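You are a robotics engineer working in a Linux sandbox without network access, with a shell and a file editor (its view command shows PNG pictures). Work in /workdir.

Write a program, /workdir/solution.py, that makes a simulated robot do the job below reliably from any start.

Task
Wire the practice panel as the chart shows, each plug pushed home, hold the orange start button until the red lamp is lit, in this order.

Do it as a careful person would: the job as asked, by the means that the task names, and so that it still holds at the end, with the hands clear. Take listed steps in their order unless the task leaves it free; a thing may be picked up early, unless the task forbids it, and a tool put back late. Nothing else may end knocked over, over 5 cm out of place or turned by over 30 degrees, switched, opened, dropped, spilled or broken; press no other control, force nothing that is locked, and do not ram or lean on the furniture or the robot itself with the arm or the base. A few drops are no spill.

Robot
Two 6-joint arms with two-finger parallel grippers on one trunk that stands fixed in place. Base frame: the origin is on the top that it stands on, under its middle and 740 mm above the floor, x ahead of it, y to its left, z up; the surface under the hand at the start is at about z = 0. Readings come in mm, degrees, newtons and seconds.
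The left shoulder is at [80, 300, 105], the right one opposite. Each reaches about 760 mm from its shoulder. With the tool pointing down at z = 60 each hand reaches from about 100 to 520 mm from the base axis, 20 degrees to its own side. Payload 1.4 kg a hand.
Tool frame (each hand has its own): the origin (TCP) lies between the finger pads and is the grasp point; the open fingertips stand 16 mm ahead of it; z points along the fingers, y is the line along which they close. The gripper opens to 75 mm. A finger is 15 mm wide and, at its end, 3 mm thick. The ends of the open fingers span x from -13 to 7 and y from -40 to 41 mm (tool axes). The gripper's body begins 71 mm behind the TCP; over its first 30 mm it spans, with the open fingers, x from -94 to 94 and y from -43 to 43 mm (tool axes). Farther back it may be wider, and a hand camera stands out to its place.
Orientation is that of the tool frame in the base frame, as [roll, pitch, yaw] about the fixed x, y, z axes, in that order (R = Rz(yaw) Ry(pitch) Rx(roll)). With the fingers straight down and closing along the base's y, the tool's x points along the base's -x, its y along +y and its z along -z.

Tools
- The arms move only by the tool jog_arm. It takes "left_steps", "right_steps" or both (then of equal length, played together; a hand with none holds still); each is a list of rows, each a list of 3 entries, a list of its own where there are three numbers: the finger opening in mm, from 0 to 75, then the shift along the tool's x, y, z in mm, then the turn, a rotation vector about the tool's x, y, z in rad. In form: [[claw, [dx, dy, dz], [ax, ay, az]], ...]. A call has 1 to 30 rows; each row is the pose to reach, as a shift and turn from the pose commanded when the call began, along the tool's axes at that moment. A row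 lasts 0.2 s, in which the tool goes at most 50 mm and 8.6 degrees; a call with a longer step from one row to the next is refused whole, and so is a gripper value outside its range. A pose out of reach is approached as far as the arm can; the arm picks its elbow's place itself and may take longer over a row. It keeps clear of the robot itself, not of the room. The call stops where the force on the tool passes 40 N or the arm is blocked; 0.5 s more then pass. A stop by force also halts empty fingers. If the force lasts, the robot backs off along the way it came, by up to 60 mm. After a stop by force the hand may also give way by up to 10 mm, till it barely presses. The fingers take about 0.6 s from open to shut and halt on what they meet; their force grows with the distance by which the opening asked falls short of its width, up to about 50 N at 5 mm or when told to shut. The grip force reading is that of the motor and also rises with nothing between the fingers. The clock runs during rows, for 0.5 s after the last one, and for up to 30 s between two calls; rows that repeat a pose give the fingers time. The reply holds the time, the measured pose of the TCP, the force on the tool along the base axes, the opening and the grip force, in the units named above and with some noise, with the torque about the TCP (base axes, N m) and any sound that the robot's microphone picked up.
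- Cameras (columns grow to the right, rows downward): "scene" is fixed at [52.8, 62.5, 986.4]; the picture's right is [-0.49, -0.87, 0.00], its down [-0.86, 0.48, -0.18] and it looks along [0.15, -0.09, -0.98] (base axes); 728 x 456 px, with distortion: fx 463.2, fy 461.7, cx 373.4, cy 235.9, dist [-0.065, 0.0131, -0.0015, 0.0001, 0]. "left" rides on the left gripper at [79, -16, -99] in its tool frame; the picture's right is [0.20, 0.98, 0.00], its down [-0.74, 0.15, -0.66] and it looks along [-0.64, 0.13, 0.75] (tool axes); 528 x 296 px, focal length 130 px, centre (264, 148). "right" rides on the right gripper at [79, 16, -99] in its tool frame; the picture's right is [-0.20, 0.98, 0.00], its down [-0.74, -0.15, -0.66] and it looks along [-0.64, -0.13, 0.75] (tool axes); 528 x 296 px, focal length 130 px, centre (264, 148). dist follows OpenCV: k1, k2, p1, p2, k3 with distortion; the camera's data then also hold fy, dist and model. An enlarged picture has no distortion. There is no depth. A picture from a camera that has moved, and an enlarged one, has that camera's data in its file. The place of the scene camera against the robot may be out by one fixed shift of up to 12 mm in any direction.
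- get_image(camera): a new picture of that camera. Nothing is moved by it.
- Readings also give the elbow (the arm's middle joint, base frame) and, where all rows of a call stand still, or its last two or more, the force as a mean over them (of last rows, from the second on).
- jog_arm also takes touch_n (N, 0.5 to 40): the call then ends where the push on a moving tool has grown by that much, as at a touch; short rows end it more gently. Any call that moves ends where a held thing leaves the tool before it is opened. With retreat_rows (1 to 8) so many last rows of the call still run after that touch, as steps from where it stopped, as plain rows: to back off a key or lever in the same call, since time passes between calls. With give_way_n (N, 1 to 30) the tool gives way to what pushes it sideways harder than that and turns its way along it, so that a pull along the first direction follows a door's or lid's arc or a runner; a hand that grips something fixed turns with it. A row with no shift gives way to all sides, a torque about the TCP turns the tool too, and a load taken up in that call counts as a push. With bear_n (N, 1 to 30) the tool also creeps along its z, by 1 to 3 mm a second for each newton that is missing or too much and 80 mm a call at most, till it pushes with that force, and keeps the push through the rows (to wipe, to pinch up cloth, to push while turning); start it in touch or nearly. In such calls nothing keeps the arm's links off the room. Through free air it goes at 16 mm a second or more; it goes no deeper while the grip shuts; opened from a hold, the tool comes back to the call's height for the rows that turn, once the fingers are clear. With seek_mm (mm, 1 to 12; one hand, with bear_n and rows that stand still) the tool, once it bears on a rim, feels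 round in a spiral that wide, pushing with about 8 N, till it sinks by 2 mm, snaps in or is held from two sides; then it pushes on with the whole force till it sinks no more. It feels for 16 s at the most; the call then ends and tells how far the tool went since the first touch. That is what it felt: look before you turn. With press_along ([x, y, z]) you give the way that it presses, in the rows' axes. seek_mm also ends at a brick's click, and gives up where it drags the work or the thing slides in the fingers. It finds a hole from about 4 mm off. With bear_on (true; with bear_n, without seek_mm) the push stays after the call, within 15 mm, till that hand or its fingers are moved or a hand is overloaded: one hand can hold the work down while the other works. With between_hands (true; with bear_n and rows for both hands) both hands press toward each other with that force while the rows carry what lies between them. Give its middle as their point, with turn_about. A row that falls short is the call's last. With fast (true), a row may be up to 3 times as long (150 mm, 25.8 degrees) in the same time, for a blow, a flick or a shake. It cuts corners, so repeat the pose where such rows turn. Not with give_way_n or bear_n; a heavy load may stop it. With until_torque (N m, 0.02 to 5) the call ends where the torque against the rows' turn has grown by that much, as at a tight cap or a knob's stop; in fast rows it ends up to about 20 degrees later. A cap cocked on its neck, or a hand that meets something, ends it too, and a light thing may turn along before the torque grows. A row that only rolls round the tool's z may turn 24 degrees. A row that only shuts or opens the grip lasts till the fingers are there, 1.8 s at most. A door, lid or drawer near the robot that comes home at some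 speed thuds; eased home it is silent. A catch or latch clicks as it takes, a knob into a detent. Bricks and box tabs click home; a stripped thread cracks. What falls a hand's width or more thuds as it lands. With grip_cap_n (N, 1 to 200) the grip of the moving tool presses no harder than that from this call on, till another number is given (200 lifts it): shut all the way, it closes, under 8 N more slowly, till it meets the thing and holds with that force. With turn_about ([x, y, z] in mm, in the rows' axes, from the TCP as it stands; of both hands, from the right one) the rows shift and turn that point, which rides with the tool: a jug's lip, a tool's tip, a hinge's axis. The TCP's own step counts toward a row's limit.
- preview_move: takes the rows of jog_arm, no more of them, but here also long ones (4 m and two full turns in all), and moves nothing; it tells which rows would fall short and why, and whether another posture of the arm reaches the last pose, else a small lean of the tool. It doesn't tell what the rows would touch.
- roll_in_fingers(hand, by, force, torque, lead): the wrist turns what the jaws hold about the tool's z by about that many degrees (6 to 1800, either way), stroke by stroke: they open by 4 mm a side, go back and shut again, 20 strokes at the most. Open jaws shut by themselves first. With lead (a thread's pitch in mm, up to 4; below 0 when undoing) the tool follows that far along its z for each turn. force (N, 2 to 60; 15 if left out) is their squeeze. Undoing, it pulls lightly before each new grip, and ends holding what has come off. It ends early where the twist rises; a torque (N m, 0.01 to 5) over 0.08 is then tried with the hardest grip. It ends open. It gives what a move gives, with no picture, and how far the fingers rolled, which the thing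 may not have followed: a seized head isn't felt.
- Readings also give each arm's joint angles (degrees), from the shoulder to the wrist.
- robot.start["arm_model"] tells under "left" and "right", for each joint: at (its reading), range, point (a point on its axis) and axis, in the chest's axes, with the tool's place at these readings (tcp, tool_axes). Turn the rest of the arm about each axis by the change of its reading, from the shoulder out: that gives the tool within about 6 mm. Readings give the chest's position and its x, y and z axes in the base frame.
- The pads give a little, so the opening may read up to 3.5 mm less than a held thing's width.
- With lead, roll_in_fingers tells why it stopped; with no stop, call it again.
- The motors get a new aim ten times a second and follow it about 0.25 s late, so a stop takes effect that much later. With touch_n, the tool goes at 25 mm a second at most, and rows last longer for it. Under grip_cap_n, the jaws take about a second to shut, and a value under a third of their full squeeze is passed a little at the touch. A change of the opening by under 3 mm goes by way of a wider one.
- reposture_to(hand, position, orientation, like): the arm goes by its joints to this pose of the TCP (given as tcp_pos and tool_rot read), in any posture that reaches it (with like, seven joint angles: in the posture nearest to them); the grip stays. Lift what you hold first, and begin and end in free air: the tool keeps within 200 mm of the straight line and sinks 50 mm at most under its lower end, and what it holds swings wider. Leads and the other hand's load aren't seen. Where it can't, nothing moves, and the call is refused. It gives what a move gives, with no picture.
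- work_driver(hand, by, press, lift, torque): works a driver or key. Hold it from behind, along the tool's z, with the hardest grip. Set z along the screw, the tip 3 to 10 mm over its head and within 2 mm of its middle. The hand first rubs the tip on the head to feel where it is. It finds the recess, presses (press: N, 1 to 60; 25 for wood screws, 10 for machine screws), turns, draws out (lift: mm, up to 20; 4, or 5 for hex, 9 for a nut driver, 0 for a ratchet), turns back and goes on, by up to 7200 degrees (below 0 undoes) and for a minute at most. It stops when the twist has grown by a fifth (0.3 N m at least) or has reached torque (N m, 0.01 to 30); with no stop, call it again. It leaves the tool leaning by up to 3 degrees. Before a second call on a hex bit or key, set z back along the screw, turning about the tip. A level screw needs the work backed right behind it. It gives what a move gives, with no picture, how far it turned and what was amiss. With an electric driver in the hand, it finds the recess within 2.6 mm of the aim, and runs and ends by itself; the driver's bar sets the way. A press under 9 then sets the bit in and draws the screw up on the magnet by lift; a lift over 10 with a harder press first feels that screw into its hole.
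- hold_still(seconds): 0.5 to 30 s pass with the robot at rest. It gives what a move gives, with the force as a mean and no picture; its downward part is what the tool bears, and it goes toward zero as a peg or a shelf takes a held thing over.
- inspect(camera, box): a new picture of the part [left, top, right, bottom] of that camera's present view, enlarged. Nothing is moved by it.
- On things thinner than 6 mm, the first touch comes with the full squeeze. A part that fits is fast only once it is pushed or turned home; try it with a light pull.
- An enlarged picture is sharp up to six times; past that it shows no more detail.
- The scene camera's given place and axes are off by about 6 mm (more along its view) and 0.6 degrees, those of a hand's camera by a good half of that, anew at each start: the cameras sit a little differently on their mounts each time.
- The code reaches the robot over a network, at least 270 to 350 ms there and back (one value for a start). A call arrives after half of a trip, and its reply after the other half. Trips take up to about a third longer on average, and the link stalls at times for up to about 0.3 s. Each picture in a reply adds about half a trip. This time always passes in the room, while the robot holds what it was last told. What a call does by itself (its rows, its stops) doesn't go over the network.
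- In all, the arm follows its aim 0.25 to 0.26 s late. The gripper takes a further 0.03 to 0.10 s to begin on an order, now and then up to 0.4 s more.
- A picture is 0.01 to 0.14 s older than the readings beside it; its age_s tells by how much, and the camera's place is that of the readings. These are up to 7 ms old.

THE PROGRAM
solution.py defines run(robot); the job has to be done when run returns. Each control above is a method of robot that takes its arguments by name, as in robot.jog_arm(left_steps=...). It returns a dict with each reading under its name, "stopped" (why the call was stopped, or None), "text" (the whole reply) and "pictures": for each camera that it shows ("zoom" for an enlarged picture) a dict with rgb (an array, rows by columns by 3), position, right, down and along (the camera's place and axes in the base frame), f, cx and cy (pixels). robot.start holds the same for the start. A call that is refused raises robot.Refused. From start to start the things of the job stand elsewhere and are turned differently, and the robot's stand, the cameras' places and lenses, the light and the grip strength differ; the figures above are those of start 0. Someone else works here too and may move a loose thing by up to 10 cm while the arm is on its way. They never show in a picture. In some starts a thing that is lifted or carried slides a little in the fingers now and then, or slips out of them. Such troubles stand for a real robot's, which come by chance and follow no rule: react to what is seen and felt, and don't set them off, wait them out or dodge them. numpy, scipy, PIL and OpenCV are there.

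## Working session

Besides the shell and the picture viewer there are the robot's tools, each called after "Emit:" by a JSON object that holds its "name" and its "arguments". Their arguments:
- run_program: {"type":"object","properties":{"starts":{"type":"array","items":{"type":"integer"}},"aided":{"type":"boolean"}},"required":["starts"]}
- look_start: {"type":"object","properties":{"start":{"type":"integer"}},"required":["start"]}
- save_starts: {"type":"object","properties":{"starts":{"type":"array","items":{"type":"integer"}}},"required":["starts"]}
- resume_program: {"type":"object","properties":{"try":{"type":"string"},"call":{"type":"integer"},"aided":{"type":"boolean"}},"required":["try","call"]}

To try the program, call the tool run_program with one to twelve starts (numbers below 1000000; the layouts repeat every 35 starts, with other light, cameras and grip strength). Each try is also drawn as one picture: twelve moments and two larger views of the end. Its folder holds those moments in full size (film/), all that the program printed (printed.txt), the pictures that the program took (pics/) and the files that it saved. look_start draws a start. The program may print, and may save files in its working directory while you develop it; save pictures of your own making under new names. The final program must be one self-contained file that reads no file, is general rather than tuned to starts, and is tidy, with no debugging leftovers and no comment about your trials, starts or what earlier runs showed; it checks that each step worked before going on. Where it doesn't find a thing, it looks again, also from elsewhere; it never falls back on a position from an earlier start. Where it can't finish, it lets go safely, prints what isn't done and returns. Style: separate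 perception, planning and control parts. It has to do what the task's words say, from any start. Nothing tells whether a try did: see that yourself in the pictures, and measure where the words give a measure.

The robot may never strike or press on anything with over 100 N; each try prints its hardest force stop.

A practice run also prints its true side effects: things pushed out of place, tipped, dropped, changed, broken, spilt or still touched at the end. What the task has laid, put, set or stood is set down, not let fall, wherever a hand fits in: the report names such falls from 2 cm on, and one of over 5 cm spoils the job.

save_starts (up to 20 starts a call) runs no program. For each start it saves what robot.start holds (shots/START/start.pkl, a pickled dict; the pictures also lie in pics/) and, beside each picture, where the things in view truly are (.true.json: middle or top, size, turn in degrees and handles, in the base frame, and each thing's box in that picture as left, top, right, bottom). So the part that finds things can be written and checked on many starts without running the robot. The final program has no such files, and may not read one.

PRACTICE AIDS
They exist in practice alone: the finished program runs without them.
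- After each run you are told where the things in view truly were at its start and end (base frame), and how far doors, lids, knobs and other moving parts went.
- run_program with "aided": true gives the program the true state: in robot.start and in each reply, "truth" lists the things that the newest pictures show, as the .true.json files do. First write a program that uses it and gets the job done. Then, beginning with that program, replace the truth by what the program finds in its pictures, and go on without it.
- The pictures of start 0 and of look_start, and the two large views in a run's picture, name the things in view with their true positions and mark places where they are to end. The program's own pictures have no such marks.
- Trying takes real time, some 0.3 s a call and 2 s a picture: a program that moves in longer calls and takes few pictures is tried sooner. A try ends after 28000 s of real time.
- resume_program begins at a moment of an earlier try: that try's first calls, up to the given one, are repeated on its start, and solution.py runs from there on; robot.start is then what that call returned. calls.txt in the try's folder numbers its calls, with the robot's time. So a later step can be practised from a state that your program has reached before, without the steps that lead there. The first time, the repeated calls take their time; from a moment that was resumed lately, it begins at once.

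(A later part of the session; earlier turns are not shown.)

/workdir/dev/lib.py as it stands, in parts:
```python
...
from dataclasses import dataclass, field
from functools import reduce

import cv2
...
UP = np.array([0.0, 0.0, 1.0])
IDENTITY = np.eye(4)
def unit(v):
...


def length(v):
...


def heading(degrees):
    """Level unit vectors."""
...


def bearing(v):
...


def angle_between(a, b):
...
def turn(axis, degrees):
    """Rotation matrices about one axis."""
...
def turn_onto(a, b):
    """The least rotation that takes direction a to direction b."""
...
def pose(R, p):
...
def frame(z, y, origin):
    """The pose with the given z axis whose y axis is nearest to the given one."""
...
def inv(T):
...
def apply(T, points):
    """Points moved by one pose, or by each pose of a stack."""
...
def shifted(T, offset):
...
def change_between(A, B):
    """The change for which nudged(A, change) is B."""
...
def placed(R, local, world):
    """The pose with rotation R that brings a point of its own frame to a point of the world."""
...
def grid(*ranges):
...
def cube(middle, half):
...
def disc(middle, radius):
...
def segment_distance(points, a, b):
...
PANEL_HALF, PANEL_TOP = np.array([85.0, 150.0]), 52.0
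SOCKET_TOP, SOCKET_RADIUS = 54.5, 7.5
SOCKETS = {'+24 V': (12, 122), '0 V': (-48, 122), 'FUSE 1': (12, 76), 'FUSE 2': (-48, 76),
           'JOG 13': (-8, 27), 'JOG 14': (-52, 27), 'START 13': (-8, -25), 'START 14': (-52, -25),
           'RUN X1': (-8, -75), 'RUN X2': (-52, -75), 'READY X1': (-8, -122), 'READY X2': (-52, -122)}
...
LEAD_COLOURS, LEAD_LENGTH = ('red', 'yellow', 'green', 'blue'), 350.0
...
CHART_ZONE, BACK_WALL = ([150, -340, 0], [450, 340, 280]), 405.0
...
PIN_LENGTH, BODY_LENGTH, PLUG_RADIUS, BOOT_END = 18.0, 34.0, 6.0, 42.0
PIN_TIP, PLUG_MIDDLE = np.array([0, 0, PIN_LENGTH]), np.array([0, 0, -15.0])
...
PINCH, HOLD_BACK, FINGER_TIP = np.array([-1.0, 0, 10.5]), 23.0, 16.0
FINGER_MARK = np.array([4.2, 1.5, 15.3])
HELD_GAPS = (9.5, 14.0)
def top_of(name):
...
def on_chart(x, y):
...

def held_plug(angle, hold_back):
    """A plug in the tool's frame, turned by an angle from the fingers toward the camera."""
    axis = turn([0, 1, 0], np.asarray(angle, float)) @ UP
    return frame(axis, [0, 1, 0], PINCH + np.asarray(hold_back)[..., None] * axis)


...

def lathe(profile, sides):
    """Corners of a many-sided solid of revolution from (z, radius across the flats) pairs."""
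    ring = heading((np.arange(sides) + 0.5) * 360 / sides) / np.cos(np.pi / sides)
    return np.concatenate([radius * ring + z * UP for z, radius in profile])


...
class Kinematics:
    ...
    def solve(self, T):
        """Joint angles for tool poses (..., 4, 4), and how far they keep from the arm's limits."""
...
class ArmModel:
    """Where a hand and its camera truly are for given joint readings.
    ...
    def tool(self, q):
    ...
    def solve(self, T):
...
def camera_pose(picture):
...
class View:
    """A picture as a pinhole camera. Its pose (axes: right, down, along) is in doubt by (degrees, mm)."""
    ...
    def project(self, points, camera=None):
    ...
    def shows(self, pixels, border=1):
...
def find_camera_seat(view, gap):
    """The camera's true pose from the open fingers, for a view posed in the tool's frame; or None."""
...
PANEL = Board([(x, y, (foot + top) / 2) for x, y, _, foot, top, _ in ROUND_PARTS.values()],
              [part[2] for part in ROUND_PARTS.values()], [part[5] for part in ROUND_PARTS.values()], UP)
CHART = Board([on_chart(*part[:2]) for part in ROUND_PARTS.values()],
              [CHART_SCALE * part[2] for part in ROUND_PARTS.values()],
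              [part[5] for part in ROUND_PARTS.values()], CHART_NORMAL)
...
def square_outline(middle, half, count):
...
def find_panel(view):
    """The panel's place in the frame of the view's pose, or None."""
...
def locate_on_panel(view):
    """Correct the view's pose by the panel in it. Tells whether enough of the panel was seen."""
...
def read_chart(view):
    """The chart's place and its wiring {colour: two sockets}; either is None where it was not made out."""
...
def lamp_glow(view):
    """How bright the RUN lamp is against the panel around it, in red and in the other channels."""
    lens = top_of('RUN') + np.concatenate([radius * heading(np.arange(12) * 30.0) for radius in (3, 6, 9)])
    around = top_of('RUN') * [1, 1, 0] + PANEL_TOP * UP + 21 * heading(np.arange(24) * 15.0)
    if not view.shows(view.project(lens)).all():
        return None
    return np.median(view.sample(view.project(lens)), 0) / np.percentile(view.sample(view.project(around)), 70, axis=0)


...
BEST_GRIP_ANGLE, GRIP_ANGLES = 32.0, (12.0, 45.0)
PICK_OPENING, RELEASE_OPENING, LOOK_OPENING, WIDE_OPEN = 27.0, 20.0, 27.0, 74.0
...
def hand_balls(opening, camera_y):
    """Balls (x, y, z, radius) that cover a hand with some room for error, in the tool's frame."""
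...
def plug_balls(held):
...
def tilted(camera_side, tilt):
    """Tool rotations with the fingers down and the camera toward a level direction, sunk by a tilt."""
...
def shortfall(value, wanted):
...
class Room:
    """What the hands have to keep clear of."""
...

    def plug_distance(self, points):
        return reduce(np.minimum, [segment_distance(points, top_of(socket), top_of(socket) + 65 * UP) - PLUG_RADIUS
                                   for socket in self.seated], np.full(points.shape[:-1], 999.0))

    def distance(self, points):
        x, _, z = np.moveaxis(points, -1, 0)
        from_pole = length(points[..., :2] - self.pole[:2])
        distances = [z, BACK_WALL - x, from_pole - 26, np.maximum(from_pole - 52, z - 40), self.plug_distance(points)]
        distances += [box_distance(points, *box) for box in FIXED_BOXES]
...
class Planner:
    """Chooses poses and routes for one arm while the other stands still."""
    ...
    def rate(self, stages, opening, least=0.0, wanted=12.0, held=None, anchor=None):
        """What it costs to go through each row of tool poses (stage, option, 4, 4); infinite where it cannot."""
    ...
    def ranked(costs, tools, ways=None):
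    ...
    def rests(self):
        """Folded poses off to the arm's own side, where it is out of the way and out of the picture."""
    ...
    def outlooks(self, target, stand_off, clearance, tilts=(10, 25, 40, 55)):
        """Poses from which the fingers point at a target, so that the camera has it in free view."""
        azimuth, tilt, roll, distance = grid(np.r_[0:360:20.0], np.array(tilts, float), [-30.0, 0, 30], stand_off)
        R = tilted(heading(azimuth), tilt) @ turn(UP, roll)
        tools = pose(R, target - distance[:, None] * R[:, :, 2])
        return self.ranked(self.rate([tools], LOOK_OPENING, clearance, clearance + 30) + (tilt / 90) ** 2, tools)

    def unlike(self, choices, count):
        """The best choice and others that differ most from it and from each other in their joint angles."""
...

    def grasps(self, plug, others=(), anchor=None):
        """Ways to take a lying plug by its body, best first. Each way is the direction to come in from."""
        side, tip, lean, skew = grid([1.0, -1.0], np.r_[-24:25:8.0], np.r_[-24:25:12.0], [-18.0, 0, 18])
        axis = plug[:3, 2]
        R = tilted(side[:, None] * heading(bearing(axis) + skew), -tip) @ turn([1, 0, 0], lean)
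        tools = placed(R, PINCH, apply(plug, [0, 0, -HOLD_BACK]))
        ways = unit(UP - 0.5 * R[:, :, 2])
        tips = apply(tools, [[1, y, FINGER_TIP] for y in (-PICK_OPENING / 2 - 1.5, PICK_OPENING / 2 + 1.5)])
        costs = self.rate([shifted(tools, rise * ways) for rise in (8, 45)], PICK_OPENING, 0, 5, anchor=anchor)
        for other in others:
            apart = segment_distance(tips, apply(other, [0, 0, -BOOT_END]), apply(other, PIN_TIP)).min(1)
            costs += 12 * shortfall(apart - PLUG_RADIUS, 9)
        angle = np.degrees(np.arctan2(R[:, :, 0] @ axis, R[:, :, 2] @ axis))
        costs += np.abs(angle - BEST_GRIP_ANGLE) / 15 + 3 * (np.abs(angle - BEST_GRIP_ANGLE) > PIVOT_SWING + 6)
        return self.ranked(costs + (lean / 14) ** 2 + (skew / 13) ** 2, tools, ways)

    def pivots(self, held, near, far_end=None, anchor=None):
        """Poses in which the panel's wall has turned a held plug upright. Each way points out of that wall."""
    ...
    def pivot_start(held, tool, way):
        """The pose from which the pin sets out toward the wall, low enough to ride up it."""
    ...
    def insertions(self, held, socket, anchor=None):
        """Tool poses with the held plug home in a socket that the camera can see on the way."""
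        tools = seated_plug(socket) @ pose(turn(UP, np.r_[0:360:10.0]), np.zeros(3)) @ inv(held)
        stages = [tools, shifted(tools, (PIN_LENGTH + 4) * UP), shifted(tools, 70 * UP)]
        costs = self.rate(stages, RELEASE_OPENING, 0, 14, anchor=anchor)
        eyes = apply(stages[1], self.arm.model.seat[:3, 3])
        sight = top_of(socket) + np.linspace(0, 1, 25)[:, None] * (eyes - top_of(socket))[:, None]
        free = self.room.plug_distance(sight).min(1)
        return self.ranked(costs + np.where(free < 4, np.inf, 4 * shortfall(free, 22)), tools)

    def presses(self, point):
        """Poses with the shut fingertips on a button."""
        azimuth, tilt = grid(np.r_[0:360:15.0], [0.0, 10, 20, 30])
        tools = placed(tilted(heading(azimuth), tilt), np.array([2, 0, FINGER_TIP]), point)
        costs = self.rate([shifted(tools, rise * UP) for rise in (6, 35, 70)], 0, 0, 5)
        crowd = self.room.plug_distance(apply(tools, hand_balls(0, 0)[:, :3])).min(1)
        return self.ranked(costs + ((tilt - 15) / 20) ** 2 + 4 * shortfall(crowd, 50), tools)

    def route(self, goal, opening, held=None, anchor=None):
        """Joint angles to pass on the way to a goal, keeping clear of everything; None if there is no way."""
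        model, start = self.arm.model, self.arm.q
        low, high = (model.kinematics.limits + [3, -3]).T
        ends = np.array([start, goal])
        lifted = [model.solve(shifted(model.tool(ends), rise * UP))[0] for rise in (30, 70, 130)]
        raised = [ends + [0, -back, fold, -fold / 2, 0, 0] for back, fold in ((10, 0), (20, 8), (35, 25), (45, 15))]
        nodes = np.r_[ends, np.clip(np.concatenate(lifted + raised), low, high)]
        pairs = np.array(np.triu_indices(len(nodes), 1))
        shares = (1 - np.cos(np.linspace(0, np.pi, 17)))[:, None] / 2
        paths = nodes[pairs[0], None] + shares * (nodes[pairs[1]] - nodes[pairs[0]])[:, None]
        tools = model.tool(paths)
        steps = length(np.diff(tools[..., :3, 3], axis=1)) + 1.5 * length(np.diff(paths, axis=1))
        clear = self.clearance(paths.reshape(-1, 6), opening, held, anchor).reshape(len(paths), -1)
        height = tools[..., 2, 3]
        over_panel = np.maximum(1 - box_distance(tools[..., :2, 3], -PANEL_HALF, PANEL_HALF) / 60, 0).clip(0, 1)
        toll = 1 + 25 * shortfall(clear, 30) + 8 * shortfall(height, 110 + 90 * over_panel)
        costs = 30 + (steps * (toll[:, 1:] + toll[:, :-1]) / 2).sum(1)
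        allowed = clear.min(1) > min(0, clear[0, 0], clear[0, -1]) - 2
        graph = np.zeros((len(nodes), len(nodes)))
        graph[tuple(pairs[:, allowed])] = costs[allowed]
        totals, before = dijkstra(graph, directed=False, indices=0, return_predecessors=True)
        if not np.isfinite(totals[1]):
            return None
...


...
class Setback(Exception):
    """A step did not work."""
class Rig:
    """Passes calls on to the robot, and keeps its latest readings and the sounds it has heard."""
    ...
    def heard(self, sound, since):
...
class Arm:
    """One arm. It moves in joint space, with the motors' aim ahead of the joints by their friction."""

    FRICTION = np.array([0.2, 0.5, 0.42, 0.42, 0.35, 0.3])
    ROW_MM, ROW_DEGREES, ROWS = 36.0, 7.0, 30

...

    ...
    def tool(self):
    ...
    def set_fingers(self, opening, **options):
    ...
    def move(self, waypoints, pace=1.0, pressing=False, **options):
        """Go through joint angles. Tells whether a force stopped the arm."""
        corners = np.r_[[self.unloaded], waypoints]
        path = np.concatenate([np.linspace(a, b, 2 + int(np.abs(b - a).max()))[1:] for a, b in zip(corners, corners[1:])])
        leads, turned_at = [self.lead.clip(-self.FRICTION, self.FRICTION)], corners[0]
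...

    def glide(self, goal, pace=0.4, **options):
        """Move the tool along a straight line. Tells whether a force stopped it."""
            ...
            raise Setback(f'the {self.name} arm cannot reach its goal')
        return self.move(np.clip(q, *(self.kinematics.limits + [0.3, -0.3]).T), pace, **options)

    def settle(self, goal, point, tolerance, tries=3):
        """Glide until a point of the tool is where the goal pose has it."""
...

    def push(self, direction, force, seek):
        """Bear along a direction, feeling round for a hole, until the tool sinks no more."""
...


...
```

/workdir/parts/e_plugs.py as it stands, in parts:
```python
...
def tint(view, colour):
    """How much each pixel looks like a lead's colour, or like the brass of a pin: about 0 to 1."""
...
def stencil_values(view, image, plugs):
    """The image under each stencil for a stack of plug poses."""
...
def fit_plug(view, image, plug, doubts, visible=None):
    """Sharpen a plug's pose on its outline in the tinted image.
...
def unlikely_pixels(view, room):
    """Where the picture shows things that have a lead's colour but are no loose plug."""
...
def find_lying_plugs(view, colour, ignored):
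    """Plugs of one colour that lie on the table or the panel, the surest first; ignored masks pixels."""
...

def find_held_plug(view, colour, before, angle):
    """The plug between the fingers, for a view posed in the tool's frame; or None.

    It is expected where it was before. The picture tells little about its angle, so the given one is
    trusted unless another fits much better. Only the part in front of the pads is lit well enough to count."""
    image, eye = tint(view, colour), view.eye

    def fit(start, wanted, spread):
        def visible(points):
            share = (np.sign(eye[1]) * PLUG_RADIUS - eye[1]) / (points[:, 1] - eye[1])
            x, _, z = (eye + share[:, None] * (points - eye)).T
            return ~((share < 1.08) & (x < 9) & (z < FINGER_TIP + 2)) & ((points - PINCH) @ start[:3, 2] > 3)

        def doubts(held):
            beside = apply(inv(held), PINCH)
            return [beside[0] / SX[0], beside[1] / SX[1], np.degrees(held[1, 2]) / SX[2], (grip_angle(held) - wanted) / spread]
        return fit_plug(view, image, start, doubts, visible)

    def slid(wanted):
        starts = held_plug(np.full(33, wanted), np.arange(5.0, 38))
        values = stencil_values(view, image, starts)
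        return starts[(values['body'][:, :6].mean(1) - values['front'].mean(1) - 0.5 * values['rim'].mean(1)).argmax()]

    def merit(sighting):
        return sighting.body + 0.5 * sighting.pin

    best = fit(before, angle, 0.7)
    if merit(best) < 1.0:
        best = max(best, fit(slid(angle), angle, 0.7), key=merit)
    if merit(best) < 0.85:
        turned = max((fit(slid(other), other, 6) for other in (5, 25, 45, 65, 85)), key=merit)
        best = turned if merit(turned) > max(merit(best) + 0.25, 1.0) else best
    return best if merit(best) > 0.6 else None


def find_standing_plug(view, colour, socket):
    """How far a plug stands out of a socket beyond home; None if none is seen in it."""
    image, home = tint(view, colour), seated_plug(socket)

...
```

```bash
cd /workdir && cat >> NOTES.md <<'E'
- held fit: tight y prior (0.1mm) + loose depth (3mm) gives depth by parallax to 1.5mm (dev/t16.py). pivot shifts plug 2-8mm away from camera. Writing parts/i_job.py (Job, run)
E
python - <<'E'
def sub(p,a,b):
    s=open(p).read(); assert s.count(a)==1,(p,a,s.count(a)); open(p,'w').write(s.replace(a,b))
def cut(p,a,b,new):
    s=open(p).read(); i=s.index(a); j=s.index(b,i) if b else len(s); open(p,'w').write(s[:i]+new+s[j:])
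cut('parts/b_models.py','def held_plug','def lathe','''def held_plug(angle, hold_back=HOLD_BACK, sunk=0.0):
    """A plug in the tool's frame, turned by an angle from the fingers toward the camera and sunk away from it."""
    R = turn([0, 1, 0], np.float64(angle))
    return pose(R, PINCH + np.asarray(hold_back)[..., None] * R[:, 2] - sunk * R[:, 0])


def grip_angle(held):
    return np.degrees(np.arctan2(held[0, 2], held[2, 2]))


def grip_place(held):
    """The hold_back and sunk of a held plug."""
    sunk, _, along = apply(inv(held), PINCH)
    return -along, sunk


''')
cut('parts/e_plugs.py','def find_held_plug','def find_standing_plug','''def find_held_plug(view, colour, before, angle):
    """The plug between the fingers, for a view posed in the tool's frame; or None.

    The pads keep it in the hand's middle plane, which the camera sees from a little to one side: that gives
    its distance. The picture tells little about its angle, so the given one is trusted unless another fits
    much better. Only the part in front of the pads is lit well enough to count."""
    image, eye, sunk = tint(view, colour), view.eye, grip_place(before)[1]

    def fit(start, wanted, spread):
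        def visible(points):
            share = (np.sign(eye[1]) * PLUG_RADIUS - eye[1]) / (points[:, 1] - eye[1])
            x, _, z = (eye + share[:, None] * (points - eye)).T
            return ~((share < 1.08) & (x < 9) & (z < FINGER_TIP + 2)) & ((points - PINCH) @ start[:3, 2] > 3)

        def doubts(held):
            return [(grip_place(held)[1] - sunk) / 3, held[1, 3] / 0.1, np.degrees(held[1, 2]) / 0.5,
                    (grip_angle(held) - wanted) / spread]
        return fit_plug(view, image, start, doubts, visible)

    def slid(wanted):
        starts = held_plug(wanted, np.arange(5.0, 38), sunk)
        values = stencil_values(view, image, starts)
        return starts[(values['body'][:, :6].mean(1) - values['front'].mean(1) - 0.5 * values['rim'].mean(1)).argmax()]

    def merit(sighting):
        return sighting.body + 0.5 * sighting.pin

    best = fit(before, angle, 0.7)
    if merit(best) < 1.0:
        best = max(best, fit(slid(angle), angle, 0.7), key=merit)
    if merit(best) < 0.8:
        turned = max((fit(slid(other), other, 6) for other in (5, 25, 45, 65, 85)), key=merit)
        best = turned if merit(turned) > max(merit(best) + 0.3, 1.05) else best
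    return best if merit(best) > 0.6 else None


''')
# planning
p='parts/f_planning.py'
sub(p,'''    def plug_distance(self, points):
        return reduce(np.minimum, [segment_distance(points, top_of(socket), top_of(socket) + 65 * UP) - PLUG_RADIUS
                                   for socket in self.seated], np.full(points.shape[:-1], 999.0))
''','''    def plug_distance(self, points):
        return reduce(np.minimum, [segment_distance(points, top_of(socket), top_of(socket) + 65 * UP) - PLUG_RADIUS
                                   for socket in self.seated], np.full(points.shape[:-1], 999.0))

    def sight_room(self, eyes, target):
        """How far the lines of sight to a target pass from the seated plugs."""
        return self.plug_distance(target + np.linspace(0, 1, 25)[:, None] * (eyes - target)[:, None]).min(1)
''')
sub(p,'''        return self.ranked(self.rate([tools], LOOK_OPENING, clearance, clearance + 30) + (tilt / 90) ** 2, tools)
''','''        hidden = shortfall(self.room.sight_room(apply(tools, self.arm.model.seat[:3, 3]), target), 12)
        return self.ranked(self.rate([tools], LOOK_OPENING, clearance, clearance + 30) + (tilt / 90) ** 2 + 2 * hidden, tools)
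''')
sub(p,'def grasps(self, plug, others=(), anchor=None):','def grasps(self, plug, others=()):')
sub(p,'PICK_OPENING, 0, 5, anchor=anchor)','PICK_OPENING, 0, 5)')
sub(p,'''        eyes = apply(stages[1], self.arm.model.seat[:3, 3])
        sight = top_of(socket) + np.linspace(0, 1, 25)[:, None] * (eyes - top_of(socket))[:, None]
        free = self.room.plug_distance(sight).min(1)
''','''        free = self.room.sight_room(apply(stages[1], self.arm.model.seat[:3, 3]), top_of(socket))
''')
cut(p,'    def presses(self','    def route(','''    def berths(self, held, near, others, anchor=None):
        """Poses that lay a held plug on the open table, as flat as the hand can. Each way is its pin's direction."""
        sites = np.concatenate([square_outline(np.zeros(3), PANEL_HALF + apart, 7)[0] for apart in (70, 120)])
        site, azimuth = grid(np.arange(len(sites)), np.r_[0:360:30.0])
        side = np.sign(grip_angle(held))
        R = tilted(heading(azimuth), np.full(len(site), np.clip(grip_angle(held) - 90 * side, -24, 24)))
        tools, balls = placed(R, PINCH, sites[site]), np.r_[plug_balls(held), hand_balls(0, 0)[:4]]
        tools = shifted(tools, -(apply(tools[0], balls[:, :3])[:, 2] - balls[:, 3]).min() * UP)
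        costs = self.rate([shifted(tools, rise * UP) for rise in (8, 60)], RELEASE_OPENING, 0, 6, anchor=anchor)
        costs += sum(8 * shortfall(length(sites[site] - other[:3, 3]), 70) for other in others)
        return self.ranked(costs + length(sites[site] - near) / 80, tools, side * heading(azimuth))

    def presses(self, button, lamp):
        """Poses with the shut fingertips on a button and a lamp in the camera's view."""
        azimuth, tilt = grid(np.r_[0:360:15.0], [0.0, 10, 20, 30])
        tools = placed(tilted(heading(azimuth), tilt), SHUT_TIPS, button)
        costs = self.rate([shifted(tools, rise * UP) for rise in (6, 35, 70)], 0, 0, 5)
        crowd = self.room.plug_distance(apply(tools, hand_balls(0, 0)[:, :3])).min(1)
        eyes = apply(tools, self.arm.model.seat[:3, 3])
        hidden = shortfall(self.room.sight_room(eyes, lamp), 20) + shortfall(angle_between(lamp - eyes, button - eyes), 12)
        return self.ranked(costs + ((tilt - 15) / 20) ** 2 + 4 * shortfall(crowd, 50) + 4 * hidden, tools)

''')
sub('parts/b_models.py','FINGER_MARK = np.array([4.2, 1.5, 15.3])','FINGER_MARK, SHUT_TIPS = np.array([4.2, 1.5, 15.3]), np.array([2.0, 0, FINGER_TIP])')
# control
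p='parts/g_control.py'
sub(p,'''    ROW_MM,''','''    STIFFNESS = np.radians([80, 80, 80, 10, 10, 10]) * 1000
    ROW_MM,''')
sub(p,'''    """One arm. It moves in joint space, with the motors' aim ahead of the joints by their friction."""
''','''    """One arm. It moves in joint space, with the motors' aim ahead of the joints by their friction.

    The friction is in degrees of such a lead, the stiffness in N mm to the degree."""
''')
sub(p,'''        return self.move(np.clip(q, *(self.kinematics.limits + [0.3, -0.3]).T), pace, **options)
''','''        return self.move(q, pace, **options)
''')
sub(p,'''        corners = np.r_[[self.unloaded], waypoints]
''','''        corners = np.r_[[self.unloaded], np.clip(waypoints, *(self.kinematics.limits + [0.6, -0.6]).T)]
''')
cut(p,'    def push(self',None,'''    def bear(self, goal, point, force, pace=0.12):
        """Go to a pose close by, with the aim so far beyond it that a point of the tool presses down with a force."""
        q = self.model.solve(goal)[0]
        sinks = apply(goal, point)[2] - apply(self.model.tool(q + np.eye(6)), point)[:, 2]
        return self.move([q + force * np.degrees(sinks) / self.STIFFNESS], pace, pressing=True)
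''')
E
cat > parts/h_skills.py <<'E'
# ======================================================================================================
# Skills: what one arm does by sight
# ======================================================================================================


class Worker:
    """An arm with its planner and its camera.

    held is the pose of the plug in its fingers, and angle what the way it got there says about its grip angle.
    far_end is where the lead's other plug is, and anchor the same if that one is seated."""

    def __init__(self, room, arm, other):
        self.room, self.arm, self.planner = room, arm, Planner(room, arm, other)
        self.colour = self.held = self.angle = self.anchor = self.far_end = None
        self.seats = []

    def travel(self, goal, opening=None):
        """Go to a tool pose by a free route."""
        arm, loaded = self.arm, self.held is not None
        arm.opening, arm.model.fix = arm.opening if opening is None else opening, IDENTITY
        for _ in range(2):
            route = self.planner.route(arm.model.solve(goal)[0], max(arm.gap, arm.opening), self.held, self.anchor if loaded else None)
            if route is None:
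                raise Setback(f'the {arm.name} arm has no free route')
            if arm.move(route, 0.7 if loaded else 1.0):
                raise Setback(f'the {arm.name} arm met something on its way')
            if length(arm.tool[:3, 3] - goal[:3, 3]) < 15:
                return
        raise Setback(f'the {arm.name} arm fell short')

    def lift(self, height):
        """Raise the tool straight up, as far as the arm can."""
        for rise in (height, height / 2, height / 4):
            with suppress(Setback):
                return self.arm.glide(shifted(self.arm.tool, rise * UP))

    def rest(self, opening=LOOK_OPENING):
        for choice in self.planner.rests()[:4]:
            try:
                return self.travel(choice.tool, opening)
            except Setback:
                self.lift(30)
        raise Setback(f'the {self.arm.name} arm cannot draw back')

    # --- Seeing ---

    def sight_fingers(self):
        """Learn where the camera sits on the hand from the open fingers, until two pictures agree on it."""
        arm = self.arm
        if len(self.seats) < 2 or np.sort(length(np.array(self.seats) - arm.model.seat[:3, 3]))[1] > 0.7:
            seat = find_camera_seat(arm.look_at_hand(cube(FINGER_MARK * [1, 0, 0.7], [1, 60, 22])), arm.gap)
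            if seat is not None:
                self.seats.append(seat[:3, 3])
                arm.model.seat = pose(seat[:3, :3], np.median(self.seats, 0))

    def sight_panel(self, points):
        """Look, and learn from the panel where the hand truly is. Gives the view, or None without the panel."""
        view = self.arm.look(points)
        if not locate_on_panel(view):
            return None
        self.arm.model.learn(self.arm.q, view.pose)
        return view

    def calibrate(self):
        """Learn the camera's seat and the arm's errors from several views of the fingers and the panel."""
        self.sight_fingers()
        for choice in self.planner.unlike(self.planner.outlooks(PANEL_TOP * UP, [130.0, 190.0], 45), 9):
            with suppress(Setback):
                self.travel(choice.tool, WIDE_OPEN)
                self.sight_fingers()
                self.sight_panel(cube(PANEL_TOP * UP, [115, 180, 0]))
            if len(self.arm.model.sightings) >= 4:
                break

    def sight_lying(self, plug, radius):
        """The lying plug that is nearest to where one was, and the other plugs in view."""
        middle = apply(plug, PLUG_MIDDLE)
        for wider in (1, 1.6):
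            view = self.arm.look(disc(middle, wider * radius))
            ignored = unlikely_pixels(view, self.room)
            found = {colour: find_lying_plugs(view, colour, ignored) for colour in LEAD_COLOURS}
            if found[self.colour]:
                found[self.colour].sort(key=lambda sighting: length(sighting.middle - middle))
                return found[self.colour].pop(0).pose, [sighting.pose for sighting in sum(found.values(), [])]
        raise Setback(f'no {self.colour} plug lies under the {self.arm.name} hand')

    def sight_standing(self, socket):
        """How far a plug stands out of a socket, looked at from several sides; None if the socket is empty."""
        middle = top_of(socket) + 15 * UP
        for choice in self.planner.unlike(self.planner.outlooks(middle, [110.0, 150.0], 25, (25, 40)), 3):
            self.travel(choice.tool, WIDE_OPEN)
            view = self.sight_panel(cube(middle, [45, 45, 20]))
            rise = view and find_standing_plug(view, self.colour, socket)
            if rise is not None:
                return rise
        return None

    def check_grip(self):
        if not HELD_GAPS[0] < self.arm.gap < HELD_GAPS[1]:
            self.held = None
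            raise Setback(f'the {self.colour} plug is not in the fingers')

    def sight_held(self, view=None):
        """See how the plug lies in the fingers."""
        self.check_grip()
        view = view or self.arm.look_at_hand(cube(PINCH + [12, 0, 10], [36, 12, 30]))
        view.pose = self.arm.model.seat
        sighting = find_held_plug(view, self.colour, self.held, self.angle)
        if sighting:
            self.held = sighting.pose
            if abs(grip_angle(self.held) - self.angle) > 8:
                self.angle = grip_angle(self.held)
        return sighting

    def sight_socket(self, socket):
        """Where the held pin's tip is from the top of a socket, by one picture of both."""
        top, fingers = top_of(socket), apply(self.arm.tool, cube(PINCH, 10))
        view = self.sight_panel(np.r_[disc(top, 52), fingers])
        if view is None and not self.sight_panel(np.r_[disc(top, 130), fingers]):
            raise Setback(f'the {self.arm.name} camera does not make out the panel around socket {socket}')
        self.sight_held(view)
        return apply(self.arm.tool @ self.held, PIN_TIP) - top

    # --- Picking up and laying down ---

    def choose_grasp(self, plug, others):
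        choices = self.planner.grasps(plug, others)
        if not choices:
            raise Setback(f'the {self.arm.name} hand cannot take the {self.colour} plug where it lies')
        return min(choices[:40], key=lambda c: c.cost + length(change_between(self.arm.tool, c.tool)[:3]) / 30)

    def approach(self, plug, grasp):
        """Come close over a lying plug, following it by sight. Gives its pose and the grasp."""
        for _ in range(4):
            self.travel(shifted(grasp.tool, 70 * grasp.way), PICK_OPENING)
            before, (plug, others) = grasp, self.sight_lying(plug, 130)
            grasp = self.choose_grasp(plug, others)
            if length(change_between(before.tool, grasp.tool)) < 45:
                self.arm.settle(shifted(grasp.tool, 24 * grasp.way), PINCH, 3)
                before, (plug, others) = grasp, self.sight_lying(plug, 55)
                grasp = self.choose_grasp(plug, others)
                if length(change_between(before.tool, grasp.tool)) < 20:
                    return plug, grasp
        raise Setback(f'the {self.colour} plug does not lie still')

    def grip(self, angle):
        self.arm.set_fingers(0, grip_cap_n=200)
        self.held, self.angle = held_plug(angle), angle
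        self.check_grip()

    def let_go(self):
        self.arm.set_fingers(RELEASE_OPENING)
        self.held = None
        self.lift(60)

    def pick(self, plug, grasp):
        """Set the fingertips on the ground to both sides of a lying plug, grip it and lift it."""
        arm = self.arm
        plug, grasp = self.approach(plug, grasp)
        arm.settle(shifted(grasp.tool, 13 * grasp.way), PINCH, 1.5)
        arm.glide(shifted(grasp.tool, -2 * grasp.way), 0.15, pressing=True)
        arm.bear(shifted(grasp.tool, -2 * UP), SHUT_TIPS, 2.5)
        self.grip(grip_angle(inv(arm.tool) @ plug))
        arm.glide(shifted(arm.tool, 40 * grasp.way))
        self.sight_held()

    def lay_down(self, berth):
        self.travel(shifted(berth.tool, 50 * UP))
        self.arm.glide(shifted(berth.tool, -2 * UP), 0.2, pressing=True)
        self.let_go()

    # --- Turning the plug in the fingers ---

    def pivot(self, toward):
        """Turn the plug in a light grip by leading its pin against the panel's wall until it lies flat on it."""
        arm = self.arm
        choices = self.planner.pivots(self.held, [arm.tool[:3, 3], toward], self.far_end, self.anchor)
        if not choices:
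            raise Setback('there is no place to turn the plug')
        end, way = choices[0].tool, choices[0].way
        start = self.planner.pivot_start(self.held, end, way)
        self.travel(shifted(start, 45 * UP))
        self.check_grip()
        arm.settle(start, PINCH, 2)
        arm.set_fingers(0, grip_cap_n=2)
        try:
            beyond, apart = 8.0, np.inf
            for _ in range(5):
                arm.glide(shifted(end, -beyond * way), 0.1, pressing=True)
                before, apart = apart, (apply(arm.tool, PINCH) - apply(end, PINCH)) @ way
                if apart < -1 or before - apart < 0.6:
                    break
                beyond += min(2.5 + 1.2 * apart, 6)
            pressed = arm.tool
            arm.glide(shifted(pressed, -4 * way), pressing=True)
        finally:
            arm.set_fingers(0, grip_cap_n=200)
        self.angle = grip_angle(inv(pressed) @ frame(-UP, way, UP))
        self.held = held_plug(self.angle, grip_place(self.held)[0] - 1, 2.5)
        arm.glide(shifted(arm.tool, 12 * way))
        self.lift(50)
        self.sight_held()

    def straighten(self, toward):
        """Bring the plug nearly in line with the fingers."""
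        for _ in range(5):
            if GRIP_ANGLES[0] < self.angle < GRIP_ANGLES[1]:
                return
            self.pivot(toward)
        raise Setback(f'the {self.colour} plug does not turn in the fingers')

    # --- Plugging in ---

    def upright(self):
        """The tool's rotation in which the held plug points straight down."""
        return turn_onto((self.arm.tool @ self.held)[:3, 2], -UP) @ self.arm.tool[:3, :3]

    def line_up(self, socket, unseen):
        """Bring the pin's tip just over the socket's hole. The tip is taken to be off by unseen from where it seems."""
        arm = self.arm
        for step in range(7):
            off = self.sight_socket(socket) + unseen
            lean, tip = angle_between((arm.tool @ self.held)[:3, 2], -UP), apply(self.held, PIN_TIP)
            if off[2] < -2:
                self.lift(20)
            elif length(off[:2]) < 0.7 + 0.15 * step and off[2] < 6 and lean < 4:
                return
            else:
                height = 8 if off[2] > 14 else 3.5
                R = self.upright() if height > 5 or lean > 3 else arm.tool[:3, :3]
                arm.settle(placed(R, tip, top_of(socket) + height * UP - unseen), tip, 0.1 + 0.12 * height)

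    def push_home(self, socket):
        """Push a plug whose pin is in the socket until it snaps in. Tells whether it is home."""
        arm, rig, front = self.arm, self.arm.rig, self.held[:3, 3]
        home, since = placed(self.upright(), front, top_of(socket)), len(rig.sounds)
        for force in (12, 20, 27):
            if arm.bear(home, front, force) or rig.heard('snap', since):
                break
        arm.bear(home, front, 2, 0.3)
        return self.sight_socket(socket)[2] + PIN_LENGTH < (4 if rig.heard('snap', since) else 1)

    def plug_in(self, socket):
        """Lead the pin into the socket and push it home. Tells whether that worked.

        A pin that lands on the socket's ring shows how far it truly is from the camera. One that binds in the
        hole leans, so the grip angle is then tried to either side."""
        arm, unseen, other_angles = self.arm, np.zeros(3), self.angle + np.array([7, -7, 0, 0])
        for _ in range(4):
            self.line_up(socket, unseen)
            arm.bear(shifted(arm.tool, -11 * UP), apply(self.held, PIN_TIP), 3, 0.08)
            off = self.sight_socket(socket)
            if off[2] + unseen[2] < -2.2 and length(off[:2] + unseen[:2]) < 4.5:
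                if self.push_home(socket):
                    return True
                self.angle, other_angles = other_angles[0], other_angles[1:]
            else:
                ray = unit(top_of(socket) + off - arm.camera[:3, 3])
                unseen = ray * np.clip(-(off[2] + 0.3) / ray[2], -5, 5)
            self.lift(25)
        return False

    def insert(self, socket):
        """Put the held plug into a socket, from one side after another, and let go of it."""
        tried = []
        for _ in range(3):
            self.straighten(top_of(socket))
            choices = self.planner.insertions(self.held, socket, self.anchor)
            if not choices:
                raise Setback(f'the {self.arm.name} hand cannot reach socket {socket}')
            tried.append(min(choices, key=lambda c: c.cost + 5 * sum(length(change_between(c.tool, t)[:3]) < 45 for t in tried)).tool)
            try:
                self.travel(shifted(tried[-1], (PIN_LENGTH + 30) * UP))
                if self.plug_in(socket):
                    self.room.seated[socket] = self.colour
                    return self.let_go()
            except Setback:
                self.check_grip()
                self.lift(30)
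        raise Setback(f'the {self.colour} plug does not go into socket {socket}')

    def reseat(self, socket, rise):
        """Take hold of a plug that stands out of its socket, and push it home."""
        choices = self.planner.insertions(held_plug(BEST_GRIP_ANGLE), socket)
        if not choices:
            raise Setback(f'the {self.arm.name} hand cannot reach socket {socket}')
        self.travel(shifted(choices[0].tool, 70 * UP), PICK_OPENING)
        try:
            for height in (35, rise):
                self.sight_panel(disc(top_of(socket), 70))
                self.arm.settle(shifted(choices[0].tool, height * UP), PINCH, 1.2)
            self.grip(BEST_GRIP_ANGLE)
            self.sight_socket(socket)
            if not self.push_home(socket):
                raise Setback(f'the {self.colour} plug does not snap into socket {socket}')
            self.room.seated[socket] = self.colour
        finally:
            self.let_go()

    # --- Pressing the button ---

    def hold_start(self, press):
        """Hold START down until the RUN lamp is seen to light. Tells whether it did."""
        arm, around = self.arm, disc((top_of('START') + top_of('RUN')) / 2, 85)
        self.travel(shifted(press.tool, 70 * UP), 0)
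        for height in (20, 4):
            self.sight_panel(around)
            arm.settle(shifted(press.tool, height * UP), SHUT_TIPS, 1.5)
        try:
            view = self.sight_panel(around)
            if view is None:
                raise Setback(f'the {arm.name} camera does not make out the button')
            unlit = lamp_glow(view)
            for force in (5, 5, 9, 9, 14, 14):
                arm.bear(shifted(press.tool, -BUTTON_TRAVEL * UP), SHUT_TIPS, force)
                arm.rig.call('hold_still', seconds=2)
                if is_lit(lamp_glow(self.sight_panel(around) or arm.look(around)), unlit):
                    return True
            return False
        finally:
            self.lift(70)
E
cat > parts/i_job.py <<'E'
# ======================================================================================================
# The job
# ======================================================================================================

SIDES = ('left', 'right')
SCENE_DOUBT, HAND_DOUBT = (0.7, 12.0), (4.0, 20.0)
SEARCH_SPOTS = [(-30, 240), (-30, -240), (-150, 90), (-150, -90), (0, 0), (140, 130), (140, -130), (-170, 260), (-170, -260),
                (-40, 380), (-40, -400), (130, 330), (130, -330), (-170, 400), (-170, -420)]
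MOST_SETBACKS = 18


@dataclass
class Step:
    """A plan for one plug: a worker takes it, and plugs it in or lays it where the plugger can take it."""
    cost: float
    worker: Worker
    plugger: Worker
    plug: np.ndarray
    grasp: Choice
    socket: str


class Job:
    def __init__(self, robot):
        self.rig, self.workers, self.wiring, self.lamp_lit = Rig(robot), [], None, False
        self.room = self.scene = None
        self.doubtful, self.sounds_heeded = set(), 0
        self.last_seen, self.failed_steps, self.setbacks = {}, [], []

    # --- Getting to know the place ---

    def find_robot_pose(self):
        """The robot's pose in the panel's frame. If no camera finds the panel, the arms are drawn up."""
        for _ in range(4):
            for camera, doubt in zip(('scene', *SIDES), (SCENE_DOUBT, HAND_DOUBT, HAND_DOUBT)):
                picture = self.rig.picture(camera)
                place = find_panel(View(picture, camera_pose(picture), doubt))
                if place is not None:
                    return inv(place)
            for arm in (Arm(self.rig, name, IDENTITY) for name in SIDES):
                arm.move([arm.q + [0, -12, 0, 0, 0, 0]], 0.5)
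        raise Setback('the panel was not found')

    def look_down(self, points):
        """An enlarged view from the scene camera."""
        return View(self.rig.picture('scene', self.scene, points), self.scene.pose, SCENE_DOUBT)

    def outlooks(self, target, stand_off, count):
        """Hand-camera poses over a target, for the arm that gets there best: the worker and the choices."""
        options = [(worker, worker.planner.outlooks(target, stand_off, 35)) for worker in self.workers]
        worker, choices = min(options, key=lambda option: option[1][0].cost if option[1] else np.inf)
        return worker, worker.planner.unlike(choices, count)

    def note_chart(self, view):
        place, wiring = read_chart(view)
        self.room.chart = place if self.room.chart is None else self.room.chart
        self.wiring = self.wiring or wiring

    def study_chart(self):
        """Read the chart with the scene camera, or else with the hands' cameras from several places."""
        for attempt in range(3):
            if self.room.chart is None:
                sheet = cube(np.mean(CHART_ZONE, 0), np.ptp(CHART_ZONE, axis=0) / 2)
            else:
                sheet = apply(self.room.chart, [on_chart(x, y) for x in (-100, 100) for y in (-170, 170)])
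            self.note_chart(self.look_down(sheet))
            for worker in self.workers:
                choices = worker.planner.outlooks(sheet.mean(0), [230.0, 290.0], 40, (55, 70, 85)) if self.wiring is None else []
                for choice in worker.planner.unlike(choices, 3)[attempt:attempt + 1]:
                    with suppress(Setback):
                        worker.travel(choice.tool, WIDE_OPEN)
                        self.note_chart(worker.arm.look(sheet))
                    worker.rest()
            if self.wiring:
                return
        raise Setback('the chart could not be read')

    def survey(self):
        robot_pose, picture = self.find_robot_pose(), self.rig.start['pictures']['scene']
        self.room, self.scene = Room(robot_pose[:3, 3]), View(picture, robot_pose @ camera_pose(picture), SCENE_DOUBT)
        locate_on_panel(self.scene)
        self.note_chart(self.scene)
        left, right = (Arm(self.rig, name, robot_pose) for name in SIDES)
        self.workers = [Worker(self.room, left, right), Worker(self.room, right, left)]
        for worker in self.workers:
            worker.rest(WIDE_OPEN)
        for worker in self.workers:
            worker.calibrate()
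            worker.rest()
        if self.wiring is None:
            self.study_chart()

    # --- Finding the loose plugs ---

    def loose_plugs(self, views, colour):
        plugs = []
        sightings = sum((find_lying_plugs(view, colour, unlikely_pixels(view, self.room)) for view in views), [])
        for sighting in sorted(sightings, key=lambda s: -s.worth):
            if all(length(sighting.middle - other.middle) > 10 for other in plugs):
                plugs.append(sighting)
        return [sighting.pose for sighting in plugs]

    def search_from_above(self):
        views = [self.look_down(cube(np.array([-20, y, 0]), [230, 250, 0])) for y in (200, -200)]
        found = {colour: self.loose_plugs(views, colour) for colour in self.open_leads()}
        self.last_seen.update({colour: plugs for colour, plugs in found.items() if plugs})
        return found

    def search_by_hand(self, colour):
        """Look over the table with the hands' cameras, beginning near where the lead was last."""
        known = [plug[:3, 3] for plug in self.last_seen.get(colour, [])] + [top_of(socket) for socket in self.wiring[colour]]
        spots = np.c_[SEARCH_SPOTS, np.zeros(len(SEARCH_SPOTS))]
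        for spot in sorted(spots, key=lambda spot: length(spot - known).min() + length(spot - known[0]) / 2):
            worker, choices = self.outlooks(spot, [130.0, 180.0], 3)
            for choice in choices[self.setbacks.count(colour) % max(len(choices), 1):][:1]:
                plugs = []
                with suppress(Setback):
                    worker.travel(choice.tool, WIDE_OPEN)
                    plugs = self.loose_plugs([worker.arm.look(disc(spot, 120))], colour)
                worker.rest()
                if plugs:
                    self.last_seen[colour] = plugs
                    return plugs
        return []

    # --- Wiring ---

    def open_sockets(self, colour):
        return [socket for socket in self.wiring[colour] if socket not in self.room.seated]

    def open_leads(self):
        """The leads that are still to be wired, those farthest from the robot first."""
        return sorted(filter(self.open_sockets, self.wiring), key=lambda colour: -sum(SOCKETS[s][0] for s in self.wiring[colour]))

    def anchor(self, colour):
        return next((top_of(socket) + BOOT_END * UP for socket in self.wiring[colour] if socket in self.room.seated), None)

    def far_end(self, colour, plug, plugs):
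        ends = [self.anchor(colour)] + [apply(other, [0, 0, -BOOT_END]) for other in plugs if other is not plug]
        return next((end for end in ends if end is not None), plug[:3, 3])

    def choose_step(self, colour, plugs, others):
        """The cheapest way to get one of the plugs into a socket without dragging the lead's other end far."""
        steps = []
        reaches = {(plugger, socket): plugger.planner.insertions(held_plug(BEST_GRIP_ANGLE), socket, self.anchor(colour))[:1]
                   for plugger in self.workers for socket in self.open_sockets(colour)}
        for worker, plug in product(self.workers, plugs):
            failed = sum(who is worker and length(where - plug[:3, 3]) < 12 for who, where in self.failed_steps)
            grasps = worker.planner.grasps(plug, [other for other in others if other is not plug])
            for (plugger, socket), insertions in reaches.items():
                if grasps and insertions:
                    drag = max(length(self.far_end(colour, plug, plugs) - top_of(socket)) - 120, 0) / 30
                    cost = grasps[0].cost + insertions[0].cost + drag + 8 * failed + 12 * (plugger is not worker)
                    steps.append(Step(cost, worker, plugger, plug, grasps[0], socket))
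        return min(steps, key=lambda step: step.cost, default=None)

    def hand_over(self, worker, taker, near, others=()):
        """Lay the held plug on the table where the taker can take it well."""
        def cost(berth):
            grasps = taker.planner.grasps(frame(berth.way, UP, apply(berth.tool @ worker.held, [0, 0, 0]) * [1, 1, 0] + PLUG_RADIUS * UP))
            return berth.cost + (grasps[0].cost if grasps else 50)
        worker.rest_other = None
        berths = worker.planner.berths(worker.held, near, others, worker.anchor)
        if not berths:
            raise Setback(f'there is no place to lay the {worker.colour} plug down')
        worker.lay_down(min(berths[:60:2], key=cost))

    def free_hand(self, worker, others=()):
        """Leave a hand empty and out of the way, whatever it was doing."""
        if worker.held is not None:
            with suppress(Setback):
                self.hand_over(worker, worker, worker.arm.tool[:3, 3], others)
        if worker.arm.opening < RELEASE_OPENING:
            worker.let_go()
        worker.rest()

    def wire_one(self, colour):
        """Get one more plug of a lead into its socket, or at least to a better place."""
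        found = self.search_from_above()
        others = sum(found.values(), [])
        plugs = found[colour]
        step = self.choose_step(colour, plugs, others)
        if step is None or self.setbacks[-2:] == [colour] * 2:
            plugs = self.search_by_hand(colour) or plugs
            step = self.choose_step(colour, plugs, [])
        if step is None:
            self.doubtful.update(self.open_sockets(colour) if not plugs else [])
            raise Setback(f'no {colour} plug lies where a hand can take it' if plugs else f'no loose {colour} plug was found')
        worker = step.worker
        worker.colour, worker.anchor, worker.far_end = colour, self.anchor(colour), self.far_end(colour, step.plug, plugs)
        others = [other for other in others if length(other[:3, 3] - step.plug[:3, 3]) > 12]
        try:
            worker.pick(step.plug, step.grasp)
            if step.plugger is worker:
                worker.insert(step.socket)
            else:
                self.hand_over(worker, step.plugger, top_of(step.socket), others)
        except Setback:
            self.failed_steps.append((worker, step.plug[:3, 3]))
            if length(worker.arm.tool[:3, 3] - top_of(step.socket)) < 100:
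                self.doubtful.add(step.socket)
            raise
        finally:
            self.free_hand(worker, others)

    def check_socket(self, socket):
        """See whether the right plug is home in a socket, and push it home if it stands out."""
        colour = next(colour for colour, pair in self.wiring.items() if socket in pair)
        self.room.seated.pop(socket, None)
        reaches = [(worker, worker.planner.insertions(held_plug(BEST_GRIP_ANGLE), socket)) for worker in self.workers]
        worker = min(reaches, key=lambda reach: reach[1][0].cost if reach[1] else np.inf)[0]
        worker.colour = colour
        try:
            rise = worker.sight_standing(socket)
            if rise is not None and rise > 2.5:
                worker.reseat(socket, rise)
            elif rise is not None:
                self.room.seated[socket] = colour
            self.doubtful.remove(socket)
        finally:
            self.free_hand(worker)

    def heed_sounds(self):
        """A plug that comes out of its socket pops."""
        if self.rig.heard('pop', self.sounds_heeded):
            self.doubtful.update(self.room.seated)
        self.sounds_heeded = len(self.rig.sounds)

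    # --- Starting the circuit ---

    def start_circuit(self):
        presses = [(worker, press) for worker in self.workers for press in
                   worker.planner.unlike(worker.planner.presses(top_of('START'), top_of('RUN')), 2)]
        if not presses:
            raise Setback('no hand reaches the start button')
        worker, press = sorted(presses, key=lambda option: option[1].cost)[self.setbacks.count('button') % len(presses)]
        try:
            self.lamp_lit = worker.hold_start(press)
        finally:
            self.free_hand(worker)
        if not self.lamp_lit:
            self.doubtful.update(self.room.seated)
            raise Setback('the red lamp did not light')

    # --- The whole ---

    def work(self):
        """Do the next thing that is due, until all is done or too much has gone wrong."""
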